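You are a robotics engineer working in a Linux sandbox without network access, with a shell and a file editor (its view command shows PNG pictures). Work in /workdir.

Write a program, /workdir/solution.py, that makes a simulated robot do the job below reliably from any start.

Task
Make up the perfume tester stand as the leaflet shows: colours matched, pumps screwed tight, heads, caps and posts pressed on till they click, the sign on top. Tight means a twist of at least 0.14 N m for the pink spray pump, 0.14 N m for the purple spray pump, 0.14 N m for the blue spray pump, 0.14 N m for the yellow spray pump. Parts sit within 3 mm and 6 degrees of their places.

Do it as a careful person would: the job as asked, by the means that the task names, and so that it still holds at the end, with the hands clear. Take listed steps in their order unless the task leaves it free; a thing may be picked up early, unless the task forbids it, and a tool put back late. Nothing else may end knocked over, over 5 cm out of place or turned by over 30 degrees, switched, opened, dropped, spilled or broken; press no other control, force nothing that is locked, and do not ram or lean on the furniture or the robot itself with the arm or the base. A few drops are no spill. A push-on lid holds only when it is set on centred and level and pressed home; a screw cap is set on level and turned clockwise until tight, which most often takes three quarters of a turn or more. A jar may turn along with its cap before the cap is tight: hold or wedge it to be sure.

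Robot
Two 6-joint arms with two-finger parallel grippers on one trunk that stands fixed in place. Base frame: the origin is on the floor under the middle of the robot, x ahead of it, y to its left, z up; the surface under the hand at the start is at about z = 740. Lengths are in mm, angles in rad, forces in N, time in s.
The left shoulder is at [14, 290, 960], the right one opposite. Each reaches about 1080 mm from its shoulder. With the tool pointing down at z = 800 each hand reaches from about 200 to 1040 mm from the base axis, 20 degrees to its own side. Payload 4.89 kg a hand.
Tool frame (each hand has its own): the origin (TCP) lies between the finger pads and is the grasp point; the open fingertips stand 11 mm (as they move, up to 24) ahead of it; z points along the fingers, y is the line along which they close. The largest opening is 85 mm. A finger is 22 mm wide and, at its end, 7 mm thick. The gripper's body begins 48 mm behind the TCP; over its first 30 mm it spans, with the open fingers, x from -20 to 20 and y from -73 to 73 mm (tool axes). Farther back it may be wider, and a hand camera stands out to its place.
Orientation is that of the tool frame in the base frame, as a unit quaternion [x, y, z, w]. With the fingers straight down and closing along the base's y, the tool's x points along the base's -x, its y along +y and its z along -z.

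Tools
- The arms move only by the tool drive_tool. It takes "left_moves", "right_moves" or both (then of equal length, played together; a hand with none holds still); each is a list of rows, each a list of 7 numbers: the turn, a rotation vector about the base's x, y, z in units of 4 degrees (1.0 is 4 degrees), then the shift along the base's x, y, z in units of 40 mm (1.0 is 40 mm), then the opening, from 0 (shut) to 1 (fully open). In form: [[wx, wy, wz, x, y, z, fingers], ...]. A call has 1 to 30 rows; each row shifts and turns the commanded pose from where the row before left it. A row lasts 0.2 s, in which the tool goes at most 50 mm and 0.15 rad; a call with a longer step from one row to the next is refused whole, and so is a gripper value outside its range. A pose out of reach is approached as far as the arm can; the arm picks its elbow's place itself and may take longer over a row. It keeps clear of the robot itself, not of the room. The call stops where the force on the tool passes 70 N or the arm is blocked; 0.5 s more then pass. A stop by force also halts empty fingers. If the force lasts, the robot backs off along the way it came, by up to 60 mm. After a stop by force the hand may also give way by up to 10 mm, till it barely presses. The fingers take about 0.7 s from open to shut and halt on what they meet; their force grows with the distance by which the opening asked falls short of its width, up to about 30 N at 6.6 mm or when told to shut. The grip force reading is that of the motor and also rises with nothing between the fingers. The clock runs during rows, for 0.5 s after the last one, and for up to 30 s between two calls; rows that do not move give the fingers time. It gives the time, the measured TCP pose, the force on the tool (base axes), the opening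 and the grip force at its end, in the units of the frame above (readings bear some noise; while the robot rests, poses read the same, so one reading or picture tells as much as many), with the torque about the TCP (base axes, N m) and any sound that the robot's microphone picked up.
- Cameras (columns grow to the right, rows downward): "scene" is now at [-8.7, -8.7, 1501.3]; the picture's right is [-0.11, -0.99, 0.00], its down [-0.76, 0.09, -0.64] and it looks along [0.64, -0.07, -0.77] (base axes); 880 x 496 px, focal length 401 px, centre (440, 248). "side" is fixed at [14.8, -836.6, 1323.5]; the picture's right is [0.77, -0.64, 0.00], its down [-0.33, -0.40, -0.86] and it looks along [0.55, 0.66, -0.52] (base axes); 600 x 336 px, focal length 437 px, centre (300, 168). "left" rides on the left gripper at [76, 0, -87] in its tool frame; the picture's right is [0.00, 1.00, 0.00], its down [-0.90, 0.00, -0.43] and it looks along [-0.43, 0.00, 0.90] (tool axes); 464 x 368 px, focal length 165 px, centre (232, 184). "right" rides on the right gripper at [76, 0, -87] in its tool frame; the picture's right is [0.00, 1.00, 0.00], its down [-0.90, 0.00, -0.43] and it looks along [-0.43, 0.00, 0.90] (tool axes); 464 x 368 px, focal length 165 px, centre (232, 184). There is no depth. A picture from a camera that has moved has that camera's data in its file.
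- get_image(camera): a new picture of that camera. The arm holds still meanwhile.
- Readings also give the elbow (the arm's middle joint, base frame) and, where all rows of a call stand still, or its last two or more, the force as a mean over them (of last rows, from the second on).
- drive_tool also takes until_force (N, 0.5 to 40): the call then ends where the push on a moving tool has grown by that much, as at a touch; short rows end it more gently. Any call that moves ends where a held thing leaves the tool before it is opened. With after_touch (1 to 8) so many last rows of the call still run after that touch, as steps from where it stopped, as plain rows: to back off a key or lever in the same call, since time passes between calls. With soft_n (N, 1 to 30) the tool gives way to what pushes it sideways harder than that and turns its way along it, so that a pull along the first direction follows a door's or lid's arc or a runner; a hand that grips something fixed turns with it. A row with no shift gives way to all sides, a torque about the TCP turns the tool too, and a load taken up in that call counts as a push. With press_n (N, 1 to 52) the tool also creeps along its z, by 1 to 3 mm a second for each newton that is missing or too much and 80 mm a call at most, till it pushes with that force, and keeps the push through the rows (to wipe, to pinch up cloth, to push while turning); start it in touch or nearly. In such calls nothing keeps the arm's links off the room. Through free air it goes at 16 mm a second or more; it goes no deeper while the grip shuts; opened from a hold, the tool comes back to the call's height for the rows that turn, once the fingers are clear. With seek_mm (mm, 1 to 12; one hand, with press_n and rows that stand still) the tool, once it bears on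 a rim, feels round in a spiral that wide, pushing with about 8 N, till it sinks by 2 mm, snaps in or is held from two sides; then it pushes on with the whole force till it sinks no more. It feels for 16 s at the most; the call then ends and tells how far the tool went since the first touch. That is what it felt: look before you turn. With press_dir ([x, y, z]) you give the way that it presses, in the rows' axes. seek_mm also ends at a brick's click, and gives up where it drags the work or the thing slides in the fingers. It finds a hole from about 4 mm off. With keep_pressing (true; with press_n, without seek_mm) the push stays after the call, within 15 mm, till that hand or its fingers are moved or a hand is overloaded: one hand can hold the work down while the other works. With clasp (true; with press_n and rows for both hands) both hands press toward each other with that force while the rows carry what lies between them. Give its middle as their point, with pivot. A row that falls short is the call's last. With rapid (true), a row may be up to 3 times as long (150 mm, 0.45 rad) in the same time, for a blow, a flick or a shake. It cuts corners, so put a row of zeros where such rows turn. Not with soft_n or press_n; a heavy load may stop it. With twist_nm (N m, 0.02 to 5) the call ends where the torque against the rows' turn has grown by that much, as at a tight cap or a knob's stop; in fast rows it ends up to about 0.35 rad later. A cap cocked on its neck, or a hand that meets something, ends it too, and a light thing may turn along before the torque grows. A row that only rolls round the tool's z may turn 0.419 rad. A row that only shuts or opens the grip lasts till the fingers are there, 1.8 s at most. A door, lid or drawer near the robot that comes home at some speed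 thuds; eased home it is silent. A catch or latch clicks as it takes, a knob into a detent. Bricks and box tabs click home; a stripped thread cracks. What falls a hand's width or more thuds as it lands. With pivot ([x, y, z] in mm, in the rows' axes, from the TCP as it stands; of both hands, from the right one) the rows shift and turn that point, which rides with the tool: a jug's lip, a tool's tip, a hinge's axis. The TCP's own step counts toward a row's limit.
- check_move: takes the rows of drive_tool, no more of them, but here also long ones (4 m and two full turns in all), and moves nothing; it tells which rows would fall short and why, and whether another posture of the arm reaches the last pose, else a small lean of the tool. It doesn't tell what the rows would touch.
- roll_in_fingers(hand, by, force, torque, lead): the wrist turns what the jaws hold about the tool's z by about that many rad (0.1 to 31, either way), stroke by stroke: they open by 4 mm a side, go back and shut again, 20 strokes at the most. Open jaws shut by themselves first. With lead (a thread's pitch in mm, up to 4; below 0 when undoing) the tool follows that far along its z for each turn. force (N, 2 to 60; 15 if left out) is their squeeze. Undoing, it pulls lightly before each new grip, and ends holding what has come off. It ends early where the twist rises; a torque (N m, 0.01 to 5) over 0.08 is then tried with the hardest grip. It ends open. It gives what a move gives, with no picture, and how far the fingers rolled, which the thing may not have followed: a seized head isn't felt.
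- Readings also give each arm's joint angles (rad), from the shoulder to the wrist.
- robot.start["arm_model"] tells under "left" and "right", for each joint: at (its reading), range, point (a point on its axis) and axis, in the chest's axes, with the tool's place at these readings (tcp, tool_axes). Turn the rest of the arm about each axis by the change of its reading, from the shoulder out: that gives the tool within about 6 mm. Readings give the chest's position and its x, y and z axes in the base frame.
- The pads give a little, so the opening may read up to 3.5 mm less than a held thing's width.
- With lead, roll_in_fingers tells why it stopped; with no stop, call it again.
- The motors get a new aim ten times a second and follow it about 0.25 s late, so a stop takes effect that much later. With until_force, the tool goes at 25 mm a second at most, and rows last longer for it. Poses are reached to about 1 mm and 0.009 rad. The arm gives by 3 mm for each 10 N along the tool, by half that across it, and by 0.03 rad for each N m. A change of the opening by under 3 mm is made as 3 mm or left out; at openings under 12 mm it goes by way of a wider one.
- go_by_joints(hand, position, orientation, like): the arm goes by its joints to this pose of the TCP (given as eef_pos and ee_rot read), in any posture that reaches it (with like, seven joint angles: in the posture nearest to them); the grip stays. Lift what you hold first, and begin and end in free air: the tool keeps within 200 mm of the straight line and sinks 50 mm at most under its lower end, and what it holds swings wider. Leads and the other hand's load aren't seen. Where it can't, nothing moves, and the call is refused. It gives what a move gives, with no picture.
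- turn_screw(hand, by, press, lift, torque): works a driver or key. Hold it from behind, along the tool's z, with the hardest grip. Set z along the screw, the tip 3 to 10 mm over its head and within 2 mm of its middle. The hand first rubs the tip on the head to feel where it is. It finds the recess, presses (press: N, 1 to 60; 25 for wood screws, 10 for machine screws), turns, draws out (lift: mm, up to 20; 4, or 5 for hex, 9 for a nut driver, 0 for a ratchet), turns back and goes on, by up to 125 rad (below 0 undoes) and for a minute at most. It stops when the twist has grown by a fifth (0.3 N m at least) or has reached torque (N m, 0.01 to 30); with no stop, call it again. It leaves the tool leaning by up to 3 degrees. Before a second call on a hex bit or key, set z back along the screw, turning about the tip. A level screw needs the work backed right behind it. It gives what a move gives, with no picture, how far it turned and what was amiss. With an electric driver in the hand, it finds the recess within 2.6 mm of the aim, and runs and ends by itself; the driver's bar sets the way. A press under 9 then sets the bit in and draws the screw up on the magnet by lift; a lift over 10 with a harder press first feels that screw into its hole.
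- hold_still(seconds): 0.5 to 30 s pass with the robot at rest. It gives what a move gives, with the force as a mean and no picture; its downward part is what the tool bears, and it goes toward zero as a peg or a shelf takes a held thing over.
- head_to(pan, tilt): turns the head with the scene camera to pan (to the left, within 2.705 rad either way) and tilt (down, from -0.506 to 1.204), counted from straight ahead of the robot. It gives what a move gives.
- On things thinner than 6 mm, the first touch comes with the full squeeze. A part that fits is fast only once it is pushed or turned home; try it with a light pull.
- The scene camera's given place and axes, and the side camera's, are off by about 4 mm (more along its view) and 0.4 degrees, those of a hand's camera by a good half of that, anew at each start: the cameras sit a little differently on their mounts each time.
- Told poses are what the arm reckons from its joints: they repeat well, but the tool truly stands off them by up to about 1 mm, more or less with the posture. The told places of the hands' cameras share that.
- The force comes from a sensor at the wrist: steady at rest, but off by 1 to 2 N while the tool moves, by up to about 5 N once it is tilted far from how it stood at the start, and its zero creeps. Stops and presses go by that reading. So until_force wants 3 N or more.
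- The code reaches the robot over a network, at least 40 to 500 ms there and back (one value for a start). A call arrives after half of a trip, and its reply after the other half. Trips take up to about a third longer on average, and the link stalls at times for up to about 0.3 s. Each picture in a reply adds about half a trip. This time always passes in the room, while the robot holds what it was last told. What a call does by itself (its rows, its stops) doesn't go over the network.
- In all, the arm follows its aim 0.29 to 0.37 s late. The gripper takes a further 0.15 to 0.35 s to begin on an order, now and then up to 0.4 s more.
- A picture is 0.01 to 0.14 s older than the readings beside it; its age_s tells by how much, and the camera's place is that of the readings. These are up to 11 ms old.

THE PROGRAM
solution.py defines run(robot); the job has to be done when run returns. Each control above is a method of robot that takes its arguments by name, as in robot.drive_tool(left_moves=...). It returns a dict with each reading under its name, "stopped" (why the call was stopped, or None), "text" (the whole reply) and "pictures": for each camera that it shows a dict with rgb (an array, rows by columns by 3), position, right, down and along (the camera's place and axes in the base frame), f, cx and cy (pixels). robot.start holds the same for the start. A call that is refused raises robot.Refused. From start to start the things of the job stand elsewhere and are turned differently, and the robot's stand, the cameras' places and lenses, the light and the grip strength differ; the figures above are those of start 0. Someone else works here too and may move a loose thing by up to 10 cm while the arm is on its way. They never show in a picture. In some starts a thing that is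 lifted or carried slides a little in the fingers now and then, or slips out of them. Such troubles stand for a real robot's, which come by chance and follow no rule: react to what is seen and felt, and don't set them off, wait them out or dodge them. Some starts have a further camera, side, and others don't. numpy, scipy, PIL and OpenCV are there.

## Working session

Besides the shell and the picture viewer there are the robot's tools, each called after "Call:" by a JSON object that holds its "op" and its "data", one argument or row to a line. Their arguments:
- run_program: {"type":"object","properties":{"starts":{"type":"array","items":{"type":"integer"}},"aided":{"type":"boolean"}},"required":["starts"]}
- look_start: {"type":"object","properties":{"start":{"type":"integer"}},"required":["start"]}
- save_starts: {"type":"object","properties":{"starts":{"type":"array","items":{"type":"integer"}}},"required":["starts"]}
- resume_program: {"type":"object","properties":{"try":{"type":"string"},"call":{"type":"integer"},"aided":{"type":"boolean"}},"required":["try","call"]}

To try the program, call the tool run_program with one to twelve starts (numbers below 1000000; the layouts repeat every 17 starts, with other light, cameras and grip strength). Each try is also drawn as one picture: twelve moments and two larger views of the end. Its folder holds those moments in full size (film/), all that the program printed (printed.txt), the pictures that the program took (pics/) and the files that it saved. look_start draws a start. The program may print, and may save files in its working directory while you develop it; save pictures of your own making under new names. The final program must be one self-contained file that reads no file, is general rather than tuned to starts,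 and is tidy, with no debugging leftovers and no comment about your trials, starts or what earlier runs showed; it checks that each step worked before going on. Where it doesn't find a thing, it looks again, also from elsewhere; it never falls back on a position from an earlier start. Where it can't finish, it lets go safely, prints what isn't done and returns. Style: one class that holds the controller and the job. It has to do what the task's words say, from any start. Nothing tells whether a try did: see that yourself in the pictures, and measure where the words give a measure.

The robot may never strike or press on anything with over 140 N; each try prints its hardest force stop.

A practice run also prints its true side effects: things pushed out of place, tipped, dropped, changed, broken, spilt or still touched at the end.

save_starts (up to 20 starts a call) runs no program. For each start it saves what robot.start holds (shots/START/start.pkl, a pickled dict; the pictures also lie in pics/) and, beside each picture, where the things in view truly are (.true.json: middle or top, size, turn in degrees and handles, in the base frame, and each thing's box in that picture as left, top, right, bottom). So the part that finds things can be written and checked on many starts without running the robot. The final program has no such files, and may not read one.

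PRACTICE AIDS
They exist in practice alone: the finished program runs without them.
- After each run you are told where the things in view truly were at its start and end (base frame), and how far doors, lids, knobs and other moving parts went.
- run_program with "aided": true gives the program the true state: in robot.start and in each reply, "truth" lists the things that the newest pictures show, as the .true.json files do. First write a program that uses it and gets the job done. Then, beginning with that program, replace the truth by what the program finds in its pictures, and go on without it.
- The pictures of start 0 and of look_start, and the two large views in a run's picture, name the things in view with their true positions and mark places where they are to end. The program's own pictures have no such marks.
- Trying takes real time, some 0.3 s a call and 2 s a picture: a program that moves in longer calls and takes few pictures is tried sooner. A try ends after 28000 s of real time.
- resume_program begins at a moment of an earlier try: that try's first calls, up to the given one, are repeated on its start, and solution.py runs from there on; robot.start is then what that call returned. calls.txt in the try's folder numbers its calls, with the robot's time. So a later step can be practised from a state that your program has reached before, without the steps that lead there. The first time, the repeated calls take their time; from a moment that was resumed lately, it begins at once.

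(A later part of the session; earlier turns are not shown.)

View /workdir/view/a.png

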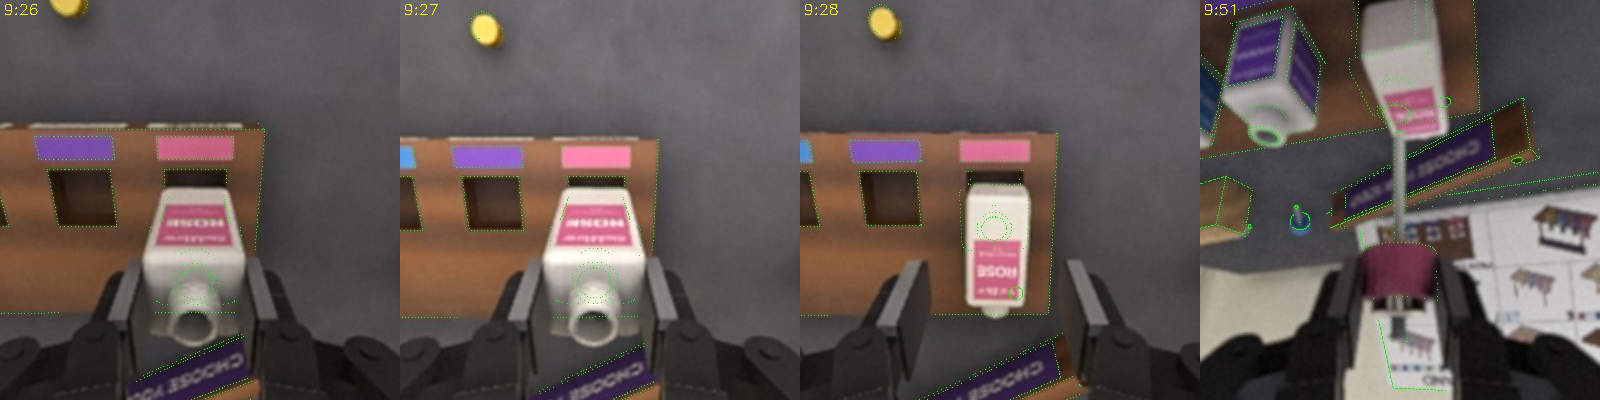

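```bash
cd /workdir; wc -l src/*.py; cat src/a_geometry.py
```

```text
  251 src/a_geometry.py
  237 src/b_sight.py
  780 src/c_job.py
   86 src/d_dev.py
 1354 total
"""Makes up the perfume tester stand: bottles, pumps, heads, caps, posts and sign.

Things are found by matching solid models against the colours in several pictures and are then
measured by their edges from close by. Every grasp is chosen for reach and room, and every step is
checked by touch, sound and sight. Lengths are in mm; poses are 4x4 matrices in the base frame.
"""
import contextlib
import copy
import functools
import itertools
from types import SimpleNamespace as Record

import cv2
import numpy as np
from numpy.linalg import inv, norm
from scipy.spatial import ConvexHull, cKDTree
from scipy.spatial.transform import Rotation

TABLE = 740.0
UP = np.array([0.0, 0.0, 1.0])
HANDS = {"left": 1, "right": -1}
COLOURS = ("pink", "purple", "blue", "yellow")


# ---------------------------------------------------------------- poses

def pose(place=(0, 0, 0), turn=(0, 0, 0)):
    """The pose, or stack of poses, with this place and rotation vector."""
    place, turn = np.broadcast_arrays(np.asarray(place, float), np.asarray(turn, float))
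    out = np.zeros(place.shape[:-1] + (4, 4))
    out[..., :3, :3] = Rotation.from_rotvec(np.array(turn).reshape(-1, 3)).as_matrix().reshape(*place.shape, 3)
    out[..., :3, 3], out[..., 3, 3] = place, 1
    return out


def spun(angle):
    return pose(turn=np.multiply.outer(angle, UP))


def spins(count):
    return spun(np.arange(count) * 2 * np.pi / count)


def pitched(degrees):
    return pose(turn=(0, np.radians(degrees), 0))


def nudged(frame, shift=(0, 0, 0), turn=(0, 0, 0)):
    """The pose shifted, and turned about its own origin, both in base axes."""
    out = pose(turn=turn) @ frame
    out[..., :3, 3] = frame[..., :3, 3] + shift
    return out


def at_height(frame, z):
    return nudged(frame, UP * (z - frame[2, 3]))


def drawn_back(tool, distance):
    return tool @ pose(np.multiply.outer(distance, -UP))


def step_between(start, end):
    return end[:3, 3] - start[:3, 3], Rotation.from_matrix(end[:3, :3] @ start[:3, :3].T).as_rotvec()


def placed(frame, points):
    return points @ np.swapaxes(frame[..., :3, :3], -1, -2) + frame[..., None, :3, 3]


def unit(vectors):
    return vectors / np.maximum(norm(vectors, axis=-1, keepdims=True), 1e-9)


def ramp(value, low, high):
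    return np.clip((value - low) / (high - low), 0, 1)


DOWN = pitched(180)


# ---------------------------------------------------------------- solid models

def circle(count=32):
    angle = np.arange(count) * 2 * np.pi / count
    return np.c_[np.cos(angle), np.sin(angle)] * 1.003


def rectangle(half_x, half_y, corner=0):
    signs = np.array([[1, 1], [-1, 1], [-1, -1], [1, -1]], float)
    if not corner:
        return signs * (half_x, half_y)
    angle = (np.linspace(0, np.pi / 2, 5) + np.arange(4)[:, None] * np.pi / 2).ravel()
    return np.repeat(signs * (half_x - corner, half_y - corner), 5, 0) + corner * np.c_[np.cos(angle), np.sin(angle)]


def solid(outline, levels, stuff=None, frame=np.eye(4)):
    """A convex body: the outline, scaled at each (height, scale). Its edges come in short bits."""
    rings = placed(frame, np.array([np.c_[outline * scale, np.full(len(outline), z)] for z, scale in levels]))
    after = np.roll(rings, -1, 1)
    sides = unit(np.cross(after[:-1] - rings[:-1], rings[1:] - rings[:-1]))
    lid = np.broadcast_to(frame[:3, 2], (1, len(outline), 3))
    faces = np.vstack([-lid, sides, lid])

    def rows(*parts):
        return np.vstack([part.reshape(-1, 3) for part in parts])

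    start, run = rows(rings, rings[:-1]), rows(after - rings, rings[1:] - rings[:-1])
    count = np.ceil(norm(run, axis=1) / 2.5 + 0.1).astype(int)
    edge = np.repeat(np.arange(len(start)), count)
    along = (np.arange(len(edge)) - (np.cumsum(count) - count)[edge] + 0.5) / count[edge]
    bits = np.stack([start[edge] + along[:, None] * run[edge], (run / count[:, None])[edge],
                     rows(faces[:-1], np.roll(sides, 1, 1))[edge], rows(faces[1:], sides)[edge]], 1)
    normals = rows(sides, lid[:, 0], -lid[:, 0])
    offsets = (normals * rows(rings[:-1], rings[-1, 0], rings[0, 0])).sum(1)
    return Record(corners=rows(rings), edges=bits, normals=normals, offsets=offsets, stuff=stuff)


def rod(radius, bottom, top, stuff=None, at=(0, 0)):
    return solid(circle() * radius, [(bottom, 1), (top, 1)], stuff, pose((*at, 0)))


def box(half_x, half_y, bottom, top, stuff=None, at=(0, 0)):
    return solid(rectangle(half_x, half_y), [(bottom, 1), (top, 1)], stuff, pose((*at, 0)))


def label(half_height, half_width, centre, stuff, angle):
    """A thin upright sheet that faces along x, spun about z by the angle."""
    return solid(rectangle(half_height, half_width), [(0, 1), (0.2, 1)], stuff, spun(angle) @ pose(centre) @ pitched(90))


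def scatter(body, count):
    """Evenly spread points on a body, their normals and the body's area; count is a function of the area."""
    hull = ConvexHull(body.corners)
    a, b, c = body.corners[hull.simplices.T]
    areas = np.cumsum(norm(np.cross(b - a, c - a), axis=1)) / 2
    index = np.arange(int(count(areas[-1]))) + 0.5
    face = np.searchsorted(areas, index / len(index) * areas[-1])
    u, v = np.sqrt(index * 0.7548777 % 1)[:, None], (index * 0.5698403 % 1)[:, None]
    return (1 - u) * a[face] + u * ((1 - v) * b[face] + v * c[face]), hull.equations[face, :3], areas[-1]


def within(points, bodies):
    return np.any([(points @ body.normals.T < body.offsets).all(1) for body in bodies], 0)


def model(*bodies):
    """A thing's shape: its bodies and edges, a skin of points, and fewer points that carry its colours."""
    skin = [scatter(body, lambda area: min(area / 10, 25 * area ** 0.45))[0] for body in bodies]
    samples = []
    for body in bodies:
        points, normals, area = scatter(body, lambda area: 10 + 0.8 * area ** 0.5)
        shown = ~within(points + 0.1 * normals, bodies) & bool(body.stuff)
        samples += [(point, normal * 8 * area ** 0.6 / len(points), body.stuff)
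                    for point, normal in zip(points[shown], normals[shown])]
    edges = np.vstack([body.edges for body in bodies])
    return Record(bodies=bodies, edges=edges, skin=np.vstack(skin + [edges[::2, 0]]),
                  corners=np.vstack([body.corners for body in bodies]),
                  points=np.array([s[0] for s in samples]), facing=np.array([s[1] for s in samples]),
                  stuffs=np.array([s[2] for s in samples]))


POCKETS = [(x, -24) for x in (-105, -35, 35, 105)]
TAGS = [(x, -55.5) for x, _ in POCKETS]
POST_HOLES = [(-120, 48), (120, 48)]
BLOCK_HOLES = [(-30, 0), (30, 0)]
RACK_HOLES = [(x, 0) for x in (-84, -28, 28, 84)]


def shape_of(kind, colour):
    if kind == "leaflet":
        bare = [box(15, 250, -1.1, -1, "table", (-17, 0)), *[box(60, 20, -1.1, -1, "table", (60, y)) for y in (-233, 233)]]
        return model(solid(rectangle(2, 211), [(0, 1), (315, 1)], "print", pitched(32)), *bare)
    if kind == "stand":
        return model(box(145, 66, 0, 30, "wood"), *[box(18.75, 18.75, 29.9, 30.15, None, at) for at in POCKETS],
                     *[box(22.2, 6.7, 30, 30.4, "tag", at) for at in TAGS],
                     *[rod(5.2, 29.9, 30.15, None, at) for at in POST_HOLES])
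    if kind == "rack":
        return model(box(110, 20, 0, 64, "pale"))
    if kind == "block":
        return model(box(55, 18, 0, 25, "pale"))
    if kind == "sign":
        return model(box(135, 9, 0, 50, "wood"), *[rod(4.5, 49.9, 50.15, None, (x, 0)) for x, _ in POST_HOLES],
                     *[label(21, 105, (9, 0, 25), "purple", angle) for angle in (np.pi / 2, -np.pi / 2)])
    if kind == "post":
        return model(rod(4.6, -19.5, 0, "yellow"), rod(6.7, 0, 115.2, "yellow"), rod(3.7, 115.2, 138.6, "yellow"))
    if kind == "bottle":
        levels = [(0, 0.8), (1.1, 0.94), (3.6, 1), (68.4, 1), (70.9, 0.94), (72, 0.8)]
        return model(solid(rectangle(18.2, 18.2, 4.3), levels, "white"), rod(8.45, 72, 85, "white"), rod(6.1, 84.9, 85.15),
                     *[label(19.6, 13.9, (18.2, 0, 46.4), colour, k * np.pi / 2) for k in range(4)])
    if kind == "pump":
        return model(rod(2.15, -55.7, 0, "white"), rod(14.55, 0, 18.6, colour), rod(10.6, 18.6, 24.5), rod(3, 24.5, 33.6))
    radius, height, bore = {"head": (7.65, 16.1, 3.3), "cap": (13.5, 32, 11.2)}[kind]
    return model(solid(circle(), [(0, radius), (height - 0.7, radius), (height, radius - 0.7)], colour),
                 rod(bore, -0.15, 0.1))


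def fingertip(opening):
    """How far the fingertips stand ahead of the TCP."""
    return min(24, np.sqrt(57.15 ** 2 - (opening / 2 - 4.9) ** 2) - 32)


@functools.cache
def gripper(opening):
    """The hand's shape in the tool frame, with a skin that is finest near the fingertips."""
    half, tip = opening / 2, fingertip(opening)
    bodies = [box(31, 40, -100, -62), rod(40, -200, -90), box(14, 22, -124, -82, None, (-42, 0)),
              box(36, 24, -126, -83, None, (66, 0))]
    knee = -60 - half * 0.5
    links = [(11, [(half, tip - 38), (half + 7, tip - 38), (half + 7, tip), (half, tip)]),
             (8, [(half + 7, tip - 42), (half + 19, tip - 42), (half + 13, tip - 8), (half + 7, tip - 4)]),
             (14, [(half + 7, tip - 40), (half + 32, tip - 43), (half + 34, tip - 52), (70, knee), (70, knee - 12), (30, -92)]),
             (20, [(half + 1, tip - 40), (half + 14, tip - 40), (half + 15, tip - 50), (22, -84), (6, -84), (6, -74)])]
    for side, (width, outline) in itertools.product((0, np.pi), links):
        bodies.append(solid(np.array(outline)[ConvexHull(outline).vertices], [(-width, 1), (width, 1)], None,
                            pose(turn=side * UP) @ pose(turn=np.full(3, 2 * np.pi / 27 ** 0.5))))
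    shape = model(*bodies)
    cell = np.where(shape.skin[:, 2:] > -20, 4, 11)
    shape.skin = shape.skin[np.unique(np.c_[shape.skin // cell, cell], axis=0, return_index=True)[1]]
    return shape


# ---------------------------------------------------------------- arm

def arm_chain(arm, angles):
    """Tool poses for rows of joint angles, and a point and the direction of each joint's axis."""
    frame, points, axes = arm.chest, [], []
    for point, axis, angle in zip(arm.points, arm.axes, (angles - arm.zero).T):
        frame = frame @ pose(point, np.outer(angle, axis))
        points.append(frame[:, :3, 3])
        axes.append(frame[:, :3, :3] @ axis)
        frame = frame @ pose(-point)
    return frame @ arm.tool, np.stack(points, 1), np.stack(axes, 1)


def arm_angles(arm, tools):
    """Joint angles for tool poses, in the posture of the start, and whether they keep off the limits."""
    angles = np.tile(arm.zero, (len(tools), 1))
    for _ in range(40):
        now, points, axes = arm_chain(arm, angles)
        error = np.c_[(tools - now)[:, :3, 3] / 300, (tools - now)[:, :3, 2]]
        slope = np.dstack([np.cross(axes, now[:, None, :3, 3] - points) / 300, np.cross(axes, now[:, None, :3, 2])])
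        step = np.linalg.solve(slope @ slope.transpose(0, 2, 1) + 1e-3 * np.eye(6), slope @ error[..., None])[..., 0]
        angles = np.clip(angles + step / np.maximum(abs(step).max(1, keepdims=True) / 0.4, 1), *arm.limits.T)
        if abs(step).max() < 1e-5:
            break
    roll = np.arctan2((np.cross(now[:, :3, 0], tools[:, :3, 0]) * axes[:, 5]).sum(1),
                      (now[:, :3, 0] * tools[:, :3, 0]).sum(1))
    angles[:, 5] = (angles[:, 5] + roll + np.pi) % (2 * np.pi) - np.pi
    spare = np.minimum(angles - arm.limits[:, 0], arm.limits[:, 1] - angles)
    return angles, (norm(error, axis=1) < 3e-3) & (spare > (0.1, 0.1, 0.3, 0.1, 0.1, 0.1)).all(1)
```

```bash
cd /workdir; cat src/b_sight.py
```

```text
from a_geometry import *
# ---------------------------------------------------------------- pictures

HUES = {  # ranges of hue and of saturation, with the table taken as grey
    "pink": [(327, 361, 0.24, 1.1)], "purple": [(247, 293, 0.22, 1.1)], "blue": [(196, 230, 0.24, 1.1)],
    "yellow": [(41, 55, 0.3, 1.1), (31, 50, 0.6, 1.1)], "wood": [(15, 31, 0.22, 1.1)], "pale": [(30, 42, 0.25, 0.66)]}
SHOWS = {"tag": COLOURS, "print": (*HUES, "white", "table")}


def view_of(picture):
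    told = pose(picture["position"])
    told[:3, :3] = Rotation.from_matrix(np.transpose([picture[axis] for axis in ("right", "down", "along")])).as_matrix()
    rgb = picture["rgb"]
    return Record(rgb=rgb, size=np.array(rgb.shape[1::-1]), told=told, frame=told, focal=picture["f"],
                  centre=np.array([picture["cx"], picture["cy"]]) - 0.5, hand_depth=np.full(rgb.shape[:2], np.inf, "f4"))


def pixel_of(view, points):
    """Where points, given in the camera's frame, lie in the picture."""
    return points[..., :2] / np.maximum(points[..., 2:], 1) * view.focal + view.centre


def lookup(view, points):
    """The nearest pixels of points in the camera's frame, and whether they are in the picture."""
    pixels = np.rint(pixel_of(view, points)).astype(int)
    kept = np.clip(pixels, 3, view.size - 4)
    return (kept[..., 1], kept[..., 0]), (kept == pixels).all(-1) & (points[..., 2] > 20)


def rays_of(view, columns, rows):
    columns, rows = np.broadcast_arrays(columns - view.centre[0], rows - view.centre[1])
    return np.stack([columns / view.focal, rows / view.focal, np.ones(rows.shape)], -1)


def on_level(view, rays, z):
    rays = rays @ view.frame[:3, :3].T
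    return view.frame[:3, 3] + rays * ((z - view.frame[2, 3]) / np.minimum(rays[..., 2], -1e-3))[..., None]


def depth_of(rays, body, frame, grow=0.0):
    """The depth at which rays from the camera enter a body posed in the camera's frame; inf on a miss."""
    normals = body.normals @ frame[:3, :3].T
    slope = np.tensordot(normals, rays, (1, -1))
    reach = (body.offsets + grow + normals @ frame[:3, 3]).reshape((-1,) + (1,) * (slope.ndim - 1))
    depth = reach / np.where(abs(slope) < 1e-9, 1e-9, slope)
    enter, leave = np.where(slope < 0, depth, 0).max(0), np.where(slope < 0, np.inf, depth).min(0)
    return np.where((0 < enter) & (enter < leave), enter, np.inf)


def wipe(view):
    view.depth = view.hand_depth.copy()
    view.spent = {stuff: np.zeros(view.depth.shape, bool) for stuff in SHOWS["print"]}


def draw(view, shape, frame):
    """Enters a known thing in a view: it hides what lies behind it, and its colours are accounted for."""
    frame = inv(view.frame) @ frame
    for body in shape.bodies:
        corners = placed(frame, body.corners)
        pixels = pixel_of(view, corners)
        low, high = np.clip([pixels.min(0) - 3, pixels.max(0) + 5], 0, view.size).astype(int)
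        if corners[:, 2].max() < 1 or (low == high).any():
            continue
        window = np.s_[low[1]:high[1], low[0]:high[0]]
        depth = depth_of(rays_of(view, np.arange(low[0], high[0]), np.arange(low[1], high[1])[:, None]), body, frame)
        view.depth[window] = np.minimum(view.depth[window], depth)
        covered = cv2.dilate(np.isfinite(depth).astype(np.uint8), np.ones((5, 5))) > 0
        for stuff in SHOWS.get(body.stuff, [body.stuff] if body.stuff else []):
            view.spent[stuff][window] |= covered


def table_colour(view):
    """The colour of the bare table in front of the robot, or None if too little of it is in view."""
    rows, columns = np.mgrid[:view.size[1]:3, :view.size[0]:3]
    rgb, spot = view.rgb[::3, ::3].astype(float), on_level(view, rays_of(view, columns, rows), TABLE)
    value = rgb.max(2)
    bare = (np.isinf(view.depth[::3, ::3]) & (abs(spot[..., :2] - (750, 0)) < (290, 620)).all(2)
            & (rgb.min(2) > 0.72 * value))
    if bare.sum() < 300:
        return None
    return np.median(rgb[bare & (abs(np.log((value + 1) / np.percentile(value[bare] + 1, 30))) < 0.3)], 0)


def sort_colours(view, grey):
    """For each stuff, a map of how well the pixels fit it, from -100 to 100."""
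    rgb = cv2.GaussianBlur(view.rgb.astype("f4"), (0, 0), 0.6) / grey.astype("f4")
    hue, saturation, value = cv2.split(cv2.cvtColor(rgb, cv2.COLOR_RGB2HSV))
    maps = {stuff: ramp(value, 0.25, 0.45) * np.max([
        ramp(abs((hue - (low + high) / 2 + 180) % 360 - 180) - (high - low) / 2, 2, -2)
        * ramp(saturation - least, -0.08, 0.08) * ramp(saturation - most, 0.05, -0.05)
        for low, high, least, most in ranges], 0) for stuff, ranges in HUES.items()}
    around = cv2.medianBlur(np.uint8(np.clip(value, 0.9, 1.3) * 100), 25) / 100
    maps["white"] = cv2.dilate(ramp(value / around, 1.1, 1.4) * ramp(saturation, 0.32, 0.2), np.ones((3, 3)))
    maps["tag"] = np.max([maps[colour] for colour in COLOURS], 0)
    maps["table"] = ramp(value, 1.7, 1.4) * ramp(saturation, 0.26, 0.16)
    paper = ramp(value, 1.45, 1.8) * ramp(saturation, 0.26, 0.16)
    ink = ramp(cv2.morphologyEx(value, cv2.MORPH_BLACKHAT, np.ones((7, 7))) / (value + 0.1), 0.15, 0.3)
    paper = cv2.morphologyEx(paper, cv2.MORPH_CLOSE, np.ones((15, 15)))
    maps["print"] = paper * ramp(cv2.blur(ink * paper, (61, 61)), 0.005, 0.02)
    view.maps = {stuff: np.int8(200 * chance - 100) for stuff, chance in maps.items()}


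def unspent(view, stuff):
    return np.where(np.any([view.spent[one] for one in SHOWS.get(stuff, [stuff])], 0), 0, view.maps[stuff])


def matcher(views, shape, drawn=False):
    """A function that tells for poses how well the views' colours fit the shape (-1 to 1), and the share seen."""
    stuffs, index = np.unique(shape.stuffs, return_inverse=True)
    maps = [np.array([view.maps[stuff] if drawn else unspent(view, stuff) for stuff in stuffs]) for view in views]
    glimpse = 0.02 * norm(shape.facing, axis=1).sum()

    def match(frames):
        agree, seen, whole = np.zeros((3, len(frames)))
        for view, fits in zip(views, maps):
            local = inv(view.frame) @ frames
            near = np.flatnonzero(local[:, 2, 3] > norm(local[:, :2, 3], axis=1) / 2 - 100)
            points = placed(local[near], shape.points)
            facing = shape.facing @ local[near, :3, :3].transpose(0, 2, 1)
            area = np.maximum(-np.einsum("nij,nij->ni", points, facing), 0)
            area *= view.focal ** 2 / np.maximum(np.einsum("nij,nij->ni", points, points), 90 ** 2) ** 1.5
            pixels, inside = lookup(view, points)
            whole[near] += area.sum(1)
            area *= inside & (points[..., 2] < view.depth[pixels] + 3)
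            agree[near] += (area * fits[(index, *pixels)]).sum(1) / 100
            seen[near] += area.sum(1)
        return agree / (seen + 0.08 * whole + glimpse), seen / (whole + glimpse)

    return match


def guesses_for(views, shape, rests, chance, count=6000):
    """Poses in which a shape rests in one of the given ways with a point of it on a pixel of that point's colour."""
    guesses, count = [np.empty((0, 4, 4))], count // len(views)
    for view, stuff in itertools.product(views, sorted(set(shape.stuffs) - {"white"})):
        rows, columns = np.nonzero(cv2.erode(np.uint8(unspent(view, stuff) > 30), np.ones((2, 2))) & np.isinf(view.hand_depth))
        if len(rows):
            pick = chance.integers(len(rows), size=count)
            frames = spun(chance.uniform(0, 2 * np.pi, count)) @ rests[chance.integers(len(rests), size=count)]
            point = placed(frames, chance.choice(shape.points[shape.stuffs == stuff], count)[:, None])[:, 0]
            guesses.append(nudged(frames, on_level(view, rays_of(view, columns[pick], rows[pick]), point[:, 2]) - point))
    return chance.permutation(np.vstack(guesses))


def climb(match, shape, frames, chance, stride, plane=np.eye(3)):
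    """Shakes the best of some poses in the plane of two axes, ever more gently; gives the best pose and its match."""
    radius = norm(shape.corners[:, :2], axis=1).max() + np.ptp(shape.corners[:, 2]) / 4
    score = match(frames)[0]
    while True:
        order = np.argsort(-score)[:400]
        rivals = np.tril(norm(frames[order, None, :3, 3] - frames[order, :3, 3], axis=2) < 30, -1).sum(1)
        order = order[rivals < (5 if stride > 2 else 24)][:24]
        frames, score = frames[order], score[order]
        if stride < 0.7:
            return frames[0], score[0]
        shake = chance.normal(0, stride, (240, 3))
        more = nudged(frames[np.arange(240) % len(frames)], shake * (1, 1, 0) @ plane, shake * UP @ plane * 1.5 / radius)
        frames, score, stride = np.vstack([frames, more]), np.r_[score, match(more)[0]], stride * 0.65


def edges_in(view, shape, frame):
    """The bits of a shape's edges that show with the shape so posed in the camera's frame."""
    edges = shape.edges
    towards = unit(inv(frame)[:3, 3] - edges[:, 0])
    first, second = (towards * edges[:, 2]).sum(1), (towards * edges[:, 3]).sum(1)
    sharp = (edges[:, 2] * edges[:, 3]).sum(1) < 0.5
    edges = edges[(first * second < 0) | (sharp & (np.minimum(first, second) > 0.15))]
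    points = placed(frame, edges[:, 0])
    pixels, shown = lookup(view, points)
    shown &= points[:, 2] < cv2.erode(view.depth, np.ones((3, 3)))[pixels] + 4
    for body in shape.bodies:
        shown &= depth_of(points, body, frame, -0.15) > 1
    return edges[shown]


def trace_edges(view, shape, frame, reach):
    """Looks across each shown bit of edge for the picture's own edge, up to about reach pixels off."""
    edges = edges_in(view, shape, frame)
    if not len(edges):
        return None
    pixels = pixel_of(view, placed(frame, edges[:, 0]))
    run = pixel_of(view, placed(frame, edges[:, 0] + edges[:, 1])) - pixels
    across, steps = unit(run)[:, ::-1] * (1, -1), np.arange(-reach - 1.5, reach + 1.6, 0.5)
    grid = (pixels[:, None, None] + steps[:, None, None] * across[:, None, None]
            + np.array([[-1], [0], [1]]) * unit(run)[:, None, None]).reshape(len(edges), -1, 2).astype("f4")
    profile = cv2.remap(view.rgb.astype("f4"), grid, None, cv2.INTER_CUBIC, borderMode=cv2.BORDER_REPLICATE)
    profile = profile.reshape(len(edges), -1, 3, 3).mean(2) @ [[0.33, 0.8, 0.4], [0.33, -0.8, 0.4], [0.33, 0, -0.8]]
    rise = norm(profile[:, 4:] - profile[:, :-4], axis=2)
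    before, middle, after, steps = rise[:, :-2], rise[:, 1:-1], rise[:, 2:], steps[3:-3]
    merit = np.sqrt(middle) * (middle >= before) * (middle > after) * np.exp(-0.5 * (steps / reach) ** 2)
    best = np.arange(len(edges)), merit.argmax(1)
    offset = steps[best[1]] + 0.25 * (before - after)[best] / np.minimum((before - 2 * middle + after)[best], -1e-6)
    length, found = np.minimum(norm(run, axis=1), 3) / 3, merit[best] > 0
    return Record(points=edges[:, 0], pixels=pixels + across * (offset * found)[:, None], across=across, length=length,
                  weight=length * found * ramp(middle[best], 5, 20))


def fit_edges(scenes, spread, numbers, reaches=(4, 3, 2, 1.5, 1.5)):
    """Finds the numbers, expected within spread of zero, for which the models' edges lie on the pictures'.

    scenes(numbers) lists (view, shape, pose in the camera's frame). Also gives the share of edge confirmed.
    """
    stiffness = np.diag((0.5 / np.maximum(spread, 1e-4)) ** 2)
    for reach in reaches:
        traces = [trace_edges(*scene, reach) for scene in scenes(numbers)]
        if not any(traces):
            return numbers, 0.0

        def misses(trial):
            return np.concatenate([((pixel_of(view, placed(frame, trace.points)) - trace.pixels) * trace.across).sum(1)
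                                   for (view, _, frame), trace in zip(scenes(trial), traces) if trace])

        weight, length = np.hstack([(trace.weight, trace.length) for trace in traces if trace])
        start = miss = misses(numbers)
        slope = np.transpose([(misses(numbers + step) - start) / 1e-5 for step in 1e-5 * np.eye(len(spread))])
        for _ in range(5):
            pull = slope.T * weight / (1 + (4 * miss / reach) ** 2) ** 1.5
            step = -np.linalg.solve(pull @ slope + stiffness, pull @ start + stiffness @ numbers)
            miss = start + slope @ step
        numbers = numbers + step
    return numbers, weight[abs(miss) < 0.7].sum() / length.sum()


def fit_body(views, things, spread, pivot, start=np.eye(4)):
    """The change of pose that fits things, as one body, to the views' edges, and the share of edge confirmed.

    The spread tells how far they may shift along and turn about the pivot's axes.
    """
    def change(numbers):
        return pivot @ pose(numbers[:3], numbers[3:]) @ inv(pivot)

    def scenes(numbers):
        moved = change(numbers)
        return [(view, thing.shape, inv(view.frame) @ moved @ thing.frame) for view in views for thing in things]

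    numbers, support = fit_edges(scenes, spread, np.hstack(step_between(np.eye(4), inv(pivot) @ start @ pivot)))
    return change(numbers), support
```

```bash
cd /workdir; sed -n 1,400p src/c_job.py
```

```text
from b_sight import *
# ---------------------------------------------------------------- the job

SEATING = {  # heights over the seat at the last look, on the rim and at rest; the force to feel with and to click
    "bottle": Record(gap=48, rim=22, rest=0, feel=10, push=0),
    "pump": Record(gap=80, rim=13, rest=8, feel=4, push=0),
    "head": Record(gap=45, rim=10, rest=5.5, feel=4, push=30),
    "cap": Record(gap=45, rim=6, rest=1.5, feel=4, push=32),
    "post": Record(gap=42, rim=19.5, rest=2, feel=10, push=45),
    "sign": Record(gap=45, rim=24, rest=0, feel=6, push=0)}
HOLDS = {  # the height on the part, the tool's lean from its axis, how far the tips pass it, the width, the cost
    "bottle": [(55, 0, 7, 36, 0), (55, -45, 9, 36, 3), (55, 45, 9, 36, 3), (55, 90, 14, 36, 4)],
    "pump": [(13, 0, 9, 29.4, 0), (13, -45, 7, 29.4, 1), (12, 90, 9, 29.4, 3), (13, 45, 7, 29.4, 5)],
    "head": [(12, 0, 8, 15.8, 0), (7, -45, -1.2, 15.8, 4), (7, 45, -1.2, 15.8, 4), (12, 90, 6, 15.8, 4),
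             (9, -135, -1.2, 15.8, 6), (9, 135, -1.2, 15.8, 6)],
    "cap": [(24, 0, 12, 27.4, 0), (20, -45, 6, 27.4, 4), (20, 45, 6, 27.4, 4), (18, 90, 10, 27.4, 4),
            (12, -135, 6, 27.4, 6), (12, 135, 6, 27.4, 6)],
    "post": [(125, 0, 8, 7.9, 0), (70, 90, 5.5, 14, 4)],
    "sign": [(40, 0, 15, 18, 0), (40, -45, 10, 18, 4), (40, 45, 10, 18, 4)]}
LYING = {"bottle": 18.2, "pump": 14.7, "head": 7.9, "cap": 13.7, "post": 7}
SYMMETRY = {"bottle": 4, "sign": 2}
TWIST = 0.2
APPROACH = 45
FOUND = 0.12
TRIES = 7


class Job:
    def __init__(self, robot):
        self.robot, self.reading = robot, robot.start
        self.chance = np.random.default_rng(0)
        self.hands = [self.new_hand(name) for name in HANDS]
        self.greys, self.floor, self.daring, self.clicked = {}, TABLE + 200, 0, False
        kinds = [(kind, None) for kind in ("leaflet", "stand", "rack", "block", "sign", "post", "post")]
        kinds += itertools.product(("bottle", "pump", "cap", "head"), COLOURS)
        self.things = [Record(name=f"{colour or 'the'} {kind}", kind=kind, colour=colour, shape=shape_of(kind, colour),
                              frame=None, known=False, upset=False, mounted=False, fast=False, done=False, tries=0)
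                       for kind, colour in kinds]
        self.stand, self.pockets = self.thing("stand"), {}

    def new_hand(self, name):
        start, joints = self.robot.start, self.robot.start["arm_model"][name]
        real = norm(joints["axis"], axis=1) > 0.5
        points, axes, zero, limits = (np.array(joints[key])[real] for key in ("point", "axis", "at", "range"))
        chest, tool = pose(start["chest position"]), pose(joints["tcp"])
        chest[:3, :3], tool[:3, :3] = np.transpose(start["chest axes"]), np.transpose(joints["tool_axes"])
        arm = Record(chest=chest, tool=tool, points=points, axes=unit(axes), zero=zero, limits=limits)
        hand = Record(name=name, side=HANDS[name], arm=arm, sag=0.0, twist=np.eye(4), opening=85, parked=False,
                      held=None, load=None)
        hand.aim = self.tool(hand)
        hand.camera = inv(hand.aim) @ view_of(start["pictures"][name]).told
        return hand

    def all_of(self, kind):
        return [thing for thing in self.things if thing.kind == kind]

    def thing(self, kind, colour=None):
        return next(thing for thing in self.all_of(kind) if thing.colour == colour)

    def around(self, without=()):
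        """The things whose places are known, less some."""
        return [thing for thing in self.things if thing.known and all(thing is not other for other in without)]

    def column(self, part):
        """The parts of this part's colour that are on the stand."""
        return [thing for thing in self.things if thing.mounted and part.colour and thing.colour == part.colour]

    def holder(self, part):
        return next((hand for hand in self.hands if hand.held is part), None)

    def seat_of(self, part):
        """The pose in which a part is to end."""
        if part.kind == "post":
            return self.stand.frame @ pose((*POST_HOLES[part is self.all_of("post")[0]], 30))
        if part.kind == "sign":
            return self.stand.frame @ pose((0, POST_HOLES[0][1], 145.3))
        height = {"bottle": 8, "pump": 80, "head": 108, "cap": 98.7}[part.kind]
        return self.stand.frame @ pose((*self.pockets[part.colour], height))

    # ------------------------------------------------------------ moving

    def tool(self, hand):
        turn = Rotation.from_quat(self.reading[hand.name + "_ee_rot"]).as_rotvec()
        return pose(self.reading[hand.name + "_eef_pos"] + UP * hand.sag, turn)

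    def width(self, hand):
        return self.reading[hand.name + "_gripper_width"]

    def drive(self, hand, *targets, pace=45, rest=0, **options):
        """Moves through poses in straight lines. Tells whether a touch, if one was asked for, ended the move.

        Rows count from the commanded pose, which can't be read. So hand.aim keeps its account, and is drawn
        toward the readings after moves that are long enough for the arm to have followed them closely.
        """
        rows, step = [], np.zeros(3)
        for target in targets:
            step, turn = step_between(hand.aim, target)
            count = int(np.ceil(max(norm(step) / pace, norm(turn) / 0.14, 1e-3)))
            rows += [np.r_[np.degrees(turn) / 4 / count, step / 40 / count, hand.opening / 85].tolist()] * count
            hand.aim = target
        rows += [[0.0] * 6 + [hand.opening / 85]] * rest
        for first in range(0, len(rows), 30):
            self.reading = self.robot.drive_tool(**{hand.name + "_moves": rows[first:first + 30]}, **options)
            self.clicked |= "snap" in self.reading["text"] or "click" in self.reading["text"]
            if stopped := self.reading["stopped"]:
                break
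        shift, turn = step_between(hand.aim, self.tool(hand))
        if stopped and "as was asked" not in stopped:
            raise RuntimeError(stopped)
        if stopped:
            hand.aim = nudged(hand.aim, unit(step) * (shift @ unit(step)))
        elif norm(step) > 3.5:
            hand.aim = nudged(hand.aim, shift / 2, turn / 2)
        return bool(stopped)

    def set_fingers(self, hand, opening):
        hand.opening = min(opening, 85)
        self.drive(hand, rest=2)

    def cloud(self, without=()):
        skins = [placed(thing.frame, thing.shape.skin) for thing in self.around(without)]
        return cKDTree(np.vstack([np.zeros((1, 3))] + skins), balanced_tree=False)

    def room(self, tools, opening, without=(), load=np.empty((0, 3))):
        """For each pose, the least gap from the hand and its load to the things around, and its lowest point."""
        points = placed(tools, np.vstack([gripper(round(opening)).skin, load]))
        gaps = self.cloud(without).query(points, distance_upper_bound=30)[0].min(1)
        return np.minimum(gaps, 30), points[..., 2].min(1)

    def strain(self, hand, tools, without=()):
        """For each pose, how awkward it is for the arm: infinite out of reach or if the wrist would hit something."""
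        angles, reached = arm_angles(hand.arm, tools)
        joints = arm_chain(hand.arm, angles)[1]
        wrist = np.stack([drawn_back(tools, 242)[:, :3, 3], joints[:, 4], joints[:, 3],
                          0.75 * joints[:, 3] + 0.25 * joints[:, 2]], 1)
        gaps = np.minimum(self.cloud(without).query(wrist, distance_upper_bound=100)[0], wrist[..., 2] - TABLE).min(1)
        fits = reached & (gaps > 72) & (abs(hand.side * wrist[..., 1] - 160) < 640).all(1)
        cost = (3 * ramp(gaps, 100, 72) + 2 * ramp(abs(angles[:, 5]), 1.8, 3) + 2 * ramp(angles[:, 2], 0.9, 0.3)
                + 4 * ramp(abs(angles[:, 4] - np.pi / 2), 0.8, 1.5) + 2 * ramp(-hand.side * tools[:, 1, 3], 0, 400))
        return np.where(fits, cost, np.inf)

    def travel(self, hand, target):
        """Goes to a pose with the other hand out of the way."""
        for other in self.hands:
            if other is not hand and not other.parked:
                self.park(other)
        self.cross(hand, target)

    def cross(self, hand, target):
        """Goes up, across over all things, and down to a pose, turning the way that the joints do."""
        hand.parked, ends = False, np.array([hand.aim, target])
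        angles = arm_angles(hand.arm, ends)[0]
        turns = arm_chain(hand.arm, np.linspace(*angles, 21))[0]
        sweep = 20 * max(norm(step_between(*pair)[1]) for pair in zip(turns, turns[1:]))
        count = 2 + int(max(norm(step_between(*ends)[0]) / 44, sweep / 0.135))
        path, line = arm_chain(hand.arm, np.linspace(*angles, count))[0], np.linspace(*ends[:, :3, 3], count)
        load = placed(hand.load, hand.held.shape.skin[::4]) if hand.held else np.empty((0, 3))
        for height in np.arange(self.floor, 1200, 20):
            path[:, :3, 3] = np.maximum(line, (-np.inf, -np.inf, height))
            gaps, lowest = self.room(path, self.width(hand), load=load)
            if gaps.min() > 25 and lowest.min() > self.floor:
                break
        self.drive(hand, *path, target, rest=1)
        if norm(step_between(self.tool(hand), target)[0]) > 8:
            raise RuntimeError("the arm fell short")

    def park(self, hand):
        self.cross(hand, nudged(DOWN, (330, 600 * hand.side, 1080), UP * 0.5 * hand.side))
        hand.parked = True

    # ------------------------------------------------------------ seeing

    def look(self, hand=None):
        """A picture from a hand's camera or, without a hand, from the head's."""
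        name = hand.name if hand else "scene"
        view = view_of(self.robot.get_image(camera=name)["pictures"][name])
        view.hand = hand
        wipe(view)
        if hand:
            self.align(view)
            view.tool = nudged(view.told @ inv(hand.camera), UP * hand.sag)
            draw(view, gripper(round(self.width(hand))), view.tool)
            view.hand_depth = view.depth
            if hand.held:
                hand.held.frame = view.tool @ hand.load
        grey, greys = table_colour(view), self.greys.setdefault(name, [])
        if grey is not None:
            greys.append(grey)
        sort_colours(view, np.median(greys, 0) if greys else np.full(3, 90.0))
        return view

    def align(self, view):
        if view.hand:
            view.frame = nudged(view.told @ view.hand.twist, UP * view.hand.sag)

    def compose(self, views, without=()):
        """Enters all known and held things in the views, less some."""
        held = [hand.held for hand in self.hands if hand.held and all(hand.held is not other for other in without)]
        for view in views:
            wipe(view)
            for thing in self.around(without) + held:
                draw(view, thing.shape, thing.frame)

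    def rests(self, thing, upset):
        """The ways in which a thing may rest on the table."""
        lying = [pose(UP * LYING[thing.kind]) @ pitched(90)] if thing.kind in LYING else []
        rests = lying if thing.kind in ("pump", "post") else [np.eye(4)] + lying * upset
        if upset and thing.kind in ("head", "cap"):
            rests.append(pose(UP * thing.shape.corners[:, 2].max()) @ DOWN)
        if upset and thing.kind == "sign":
            rests.append(pose(UP * 9, (np.pi / 2, 0, 0)))
        return pose(UP * TABLE) @ np.array(rests)

    def berths(self, thing):
        """The poses that a thing would have in the holes of its holder."""
        kind, holes, top = {"pump": ("rack", RACK_HOLES, 64), "post": ("block", BLOCK_HOLES, 25.5)}.get(
            thing.kind, (None, None, None))
        if kind and self.thing(kind).known:
            return self.thing(kind).frame @ pose([(*hole, top) for hole in holes])
        return []

    def search(self, thing, views, reach=np.inf):
        """The pose of a thing that fits the views' colours best, within reach of its last place, and its match."""
        frames = guesses_for(views, thing.shape, self.rests(thing, thing.upset), self.chance)
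        allowed = (abs(frames[:, :2, 3] - (700, 0)) < (420, 750)).all(1)
        if thing.kind == "leaflet":
            allowed &= frames[:, 0, 0] > 0.9
        if thing.frame is not None:
            allowed &= norm(frames[:, :2, 3] - thing.frame[:2, 3], axis=1) < reach
        match, stride = matcher(views, thing.shape), np.ptp(thing.shape.corners, axis=0).max() / 12 + 2
        found = [(None, -1)]
        if allowed.any():
            found.append(climb(match, thing.shape, frames[allowed][:1500], self.chance, stride))
        if len(berths := self.berths(thing)):
            frame, score = climb(match, thing.shape, berths, self.chance, 2)
            found.append((frame, score + 0.1))
        return max(found, key=lambda one: one[1])

    def spot(self, things, views, reach=np.inf):
        """Finds things that look alike. Each order is tried, as the first one found takes its pixels from the rest."""
        trials = []
        for order in itertools.permutations(things):
            trial, copies = [], [copy.copy(view) for view in views]
            for view in copies:
                view.depth, view.spent = view.depth.copy(), copy.deepcopy(view.spent)
            for thing in order:
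                frame, score = self.search(thing, copies, reach)
                if score > FOUND:
                    trial.append((thing, frame, score))
                    for view in copies:
                        draw(view, thing.shape, frame)
            trials.append(trial)
        for thing, frame, _ in max(trials, key=lambda trial: sum(score for *_, score in trial)):
            self.put(thing, frame)
            if thing.kind in ("stand", "rack", "block", "sign"):
                self.measure(thing, [view for view in views if view.hand], (4, 4, 0, 0, 0, 0.05))
            for view in views:
                draw(view, thing.shape, thing.frame)

    def spot_missing(self, views, reach=np.inf):
        """Searches the views for the things whose places aren't known, but for those that may have fallen over."""
        self.compose(views)
        for thing in self.things[1:]:
            if not (thing.known or thing.upset or self.holder(thing)):
                twins = [self.thing("cap", thing.colour)] if thing.kind == "pump" else []
                large = thing.kind in ("stand", "rack", "block", "sign")
                self.spot([thing] + [twin for twin in twins if not twin.known],
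                          [view for view in views if view.hand or large], reach)

    def put(self, thing, frame):
        """Notes a thing's pose. What is mounted moves with the stand."""
        if thing is self.stand:
            for part in self.things:
                if part.mounted:
                    part.frame = frame @ inv(thing.frame) @ part.frame
        thing.frame, thing.known = frame, True

    def lose(self, part):
        part.known, part.mounted, part.fast, part.upset = False, False, False, True

    def measure(self, thing, views, spread):
        """Corrects a thing's pose by its edges in views composed without it. Gives the share of edge confirmed."""
        change, support = fit_body(views, [thing], spread, pose(thing.frame[:3, 3]))
        if support > 0.3:
            self.put(thing, change @ thing.frame)
        return support

    def confirm(self, part, view, spread, pivot, plane=np.eye(3)):
        """Fits a part by its edges, both from its noted pose and from where its colours lie.

        Gives its pose, the share of edge confirmed and the match of the colours.
        """
        self.compose([view], [part])
        match, fits = matcher([view], part.shape), []
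        coloured = climb(match, part.shape, part.frame[None], self.chance, 3.5, plane)[0]
        for start, trust in ((part.frame, 0.1), (coloured, 0)):
            change, support = fit_body([view], [part], spread, pivot, start @ inv(part.frame))
            score = match((change @ part.frame)[None])[0][0]
            fits.append((trust + support + 0.3 * score, change @ part.frame, support, score))
        return max(fits, key=lambda fit: fit[0])[1:]

    def refresh(self, view):
        """Notes which loose things have left their places, as far as the view shows, and looks for them nearby."""
        self.compose([view])
        for thing in self.around()[1:]:
            (score,), (share,) = matcher([view], thing.shape, drawn=True)(thing.frame[None])
            if share > 0.45 and score < -0.6 and not thing.mounted:
                thing.known = False
        self.spot_missing([view], 130)

    def sweep(self, hand, stations):
        """Pictures from the stations or from a little above them, as far as the hand gets there."""
        views = []
        for tool in stations:
            tools = pose(np.outer(np.arange(6) * 25, UP)) @ tool
            load = placed(hand.load, hand.held.shape.skin[::4]) if hand.held else np.empty((0, 3))
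            usable = np.isfinite(self.strain(hand, tools)) & (self.room(tools, 85, load=load)[0] > 25)
            if usable.any():
                self.travel(hand, tools[usable][0])
                views.append(self.look(hand))
        return views

    def survey(self, shift=(0, 0, 0)):
        """Pictures of the whole table."""
        views = []
        for hand, lanes in zip(self.hands, ((400, 80), (-560, -250))):
            places = [(x, lanes[0], 990) for x in (500, 680, 860)] + [(x, lanes[1], 990) for x in (860, 680, 500)]
            views += self.sweep(hand, pose(np.add(places, shift)) @ DOWN)
        return views

    def circle_round(self, place, z):
        """Pictures of a place from all sides."""
        hand = self.hands[int(place[1] < -50)]
        hand.opening, centre = 85, np.clip(place[:2], (400, -680), (920, 600))
        return self.sweep(hand, pose((*centre, z)) @ spun(np.radians([-135, -45, 45, 135])) @ pose((-90, 0, 0)) @ DOWN)

    def calibrate(self, hand):
        """Finds how the camera truly sits on the hand, and the hand's error in height, from views of the stand."""
        stand, (x, y) = self.stand, self.stand.frame[:2, 3]
        bearing = np.arctan2(y - 420 * hand.side, x - 60) + 0.2 * hand.side
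        sides = (-135, 0, 20), (-45, 0, 20), (-45, 35, 80), (45, 35, 80), (45, 0, 20), (135, 0, 20)
        views = self.sweep(hand, [pose((x, y, 950), UP * (bearing + np.radians(yaw))) @ pose((out, 0, 0))
                                  @ pitched(180 + lean) for yaw, lean, out in sides])
        self.compose(views, [stand])
        self.put(stand, climb(matcher(views, stand.shape), stand.shape, stand.frame[None], self.chance, 5)[0])

        def scenes(numbers):
            frame = nudged(stand.frame, numbers[6:9], UP * numbers[9])
            return [(view, stand.shape, inv(view.frame @ pose(numbers[:3], numbers[3:6])) @ frame) for view in views]

        spread = 4, 4, 6, 0.01, 0.01, 0.01, 4, 4, 2, 0.02
        numbers, support = fit_edges(scenes, spread, np.zeros(10), (5, 4, 3, 2, 1.5, 1.5))
        if len(views) < 3 or support < 0.6:
            raise RuntimeError("the stand isn't seen clearly")
        hand.twist, hand.sag = hand.twist @ pose(numbers[:3], numbers[3:6]), hand.sag - numbers[8]
        hand.aim = nudged(hand.aim, -UP * numbers[8])
        self.put(stand, nudged(stand.frame, numbers[6:9] * (1, 1, 0), UP * numbers[9]))
        return views

    def read_tags(self, views):
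        """Gives each colour the pocket with its tag."""
        votes, tags = 0.0, placed(self.stand.frame, np.c_[TAGS, np.full(len(TAGS), 30)])
        for view in views:
            pixels, inside = lookup(view, placed(inv(view.frame), tags))
            votes += np.array([view.maps[colour][pixels] * inside for colour in COLOURS], float)
        order = max(itertools.permutations(range(len(TAGS))), key=lambda order: np.trace(votes[:, order]))
        self.pockets = {colour: POCKETS[index] for colour, index in zip(COLOURS, order)}

    def get_bearings(self):
        """Finds the stand, checks the cameras against it, and finds all else."""
        for thing in self.things:
            thing.known, thing.frame = False, None
        for hand in self.hands:
            self.park(hand)
        views = [self.look()]
        self.spot([self.thing("leaflet")], views)
        views += self.survey(self.daring * self.chance.uniform(-20, 20, 3) * (1, 1, 0))
        self.compose(views)
        self.spot([self.stand], views)
        if not self.stand.known:
            raise RuntimeError("the stand isn't found")
        close = [view for hand in self.hands[::-1] for view in self.calibrate(hand)]
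        for view in views + close:
            self.align(view)
        self.read_tags(close)
        self.spot_missing(views + close[::3])
        self.floor = TABLE + 100

    def locate(self, part):
        """Looks for a part that isn't where it was: first around its last place, then over the whole table."""
        for shift in (None, (0, 0, 0), (60, 110, 20))[part.frame is None:]:
            views = self.survey(shift) if shift else self.circle_round(part.frame[:3, 3], 960)
            self.spot_missing(views, np.inf if shift else 300)
            if part.upset and self.on_seat(part, views):
                return
            if not part.known:
                self.spot([part], views)
            if part.known:
                return self.examine(part)
        part.upset = True
```

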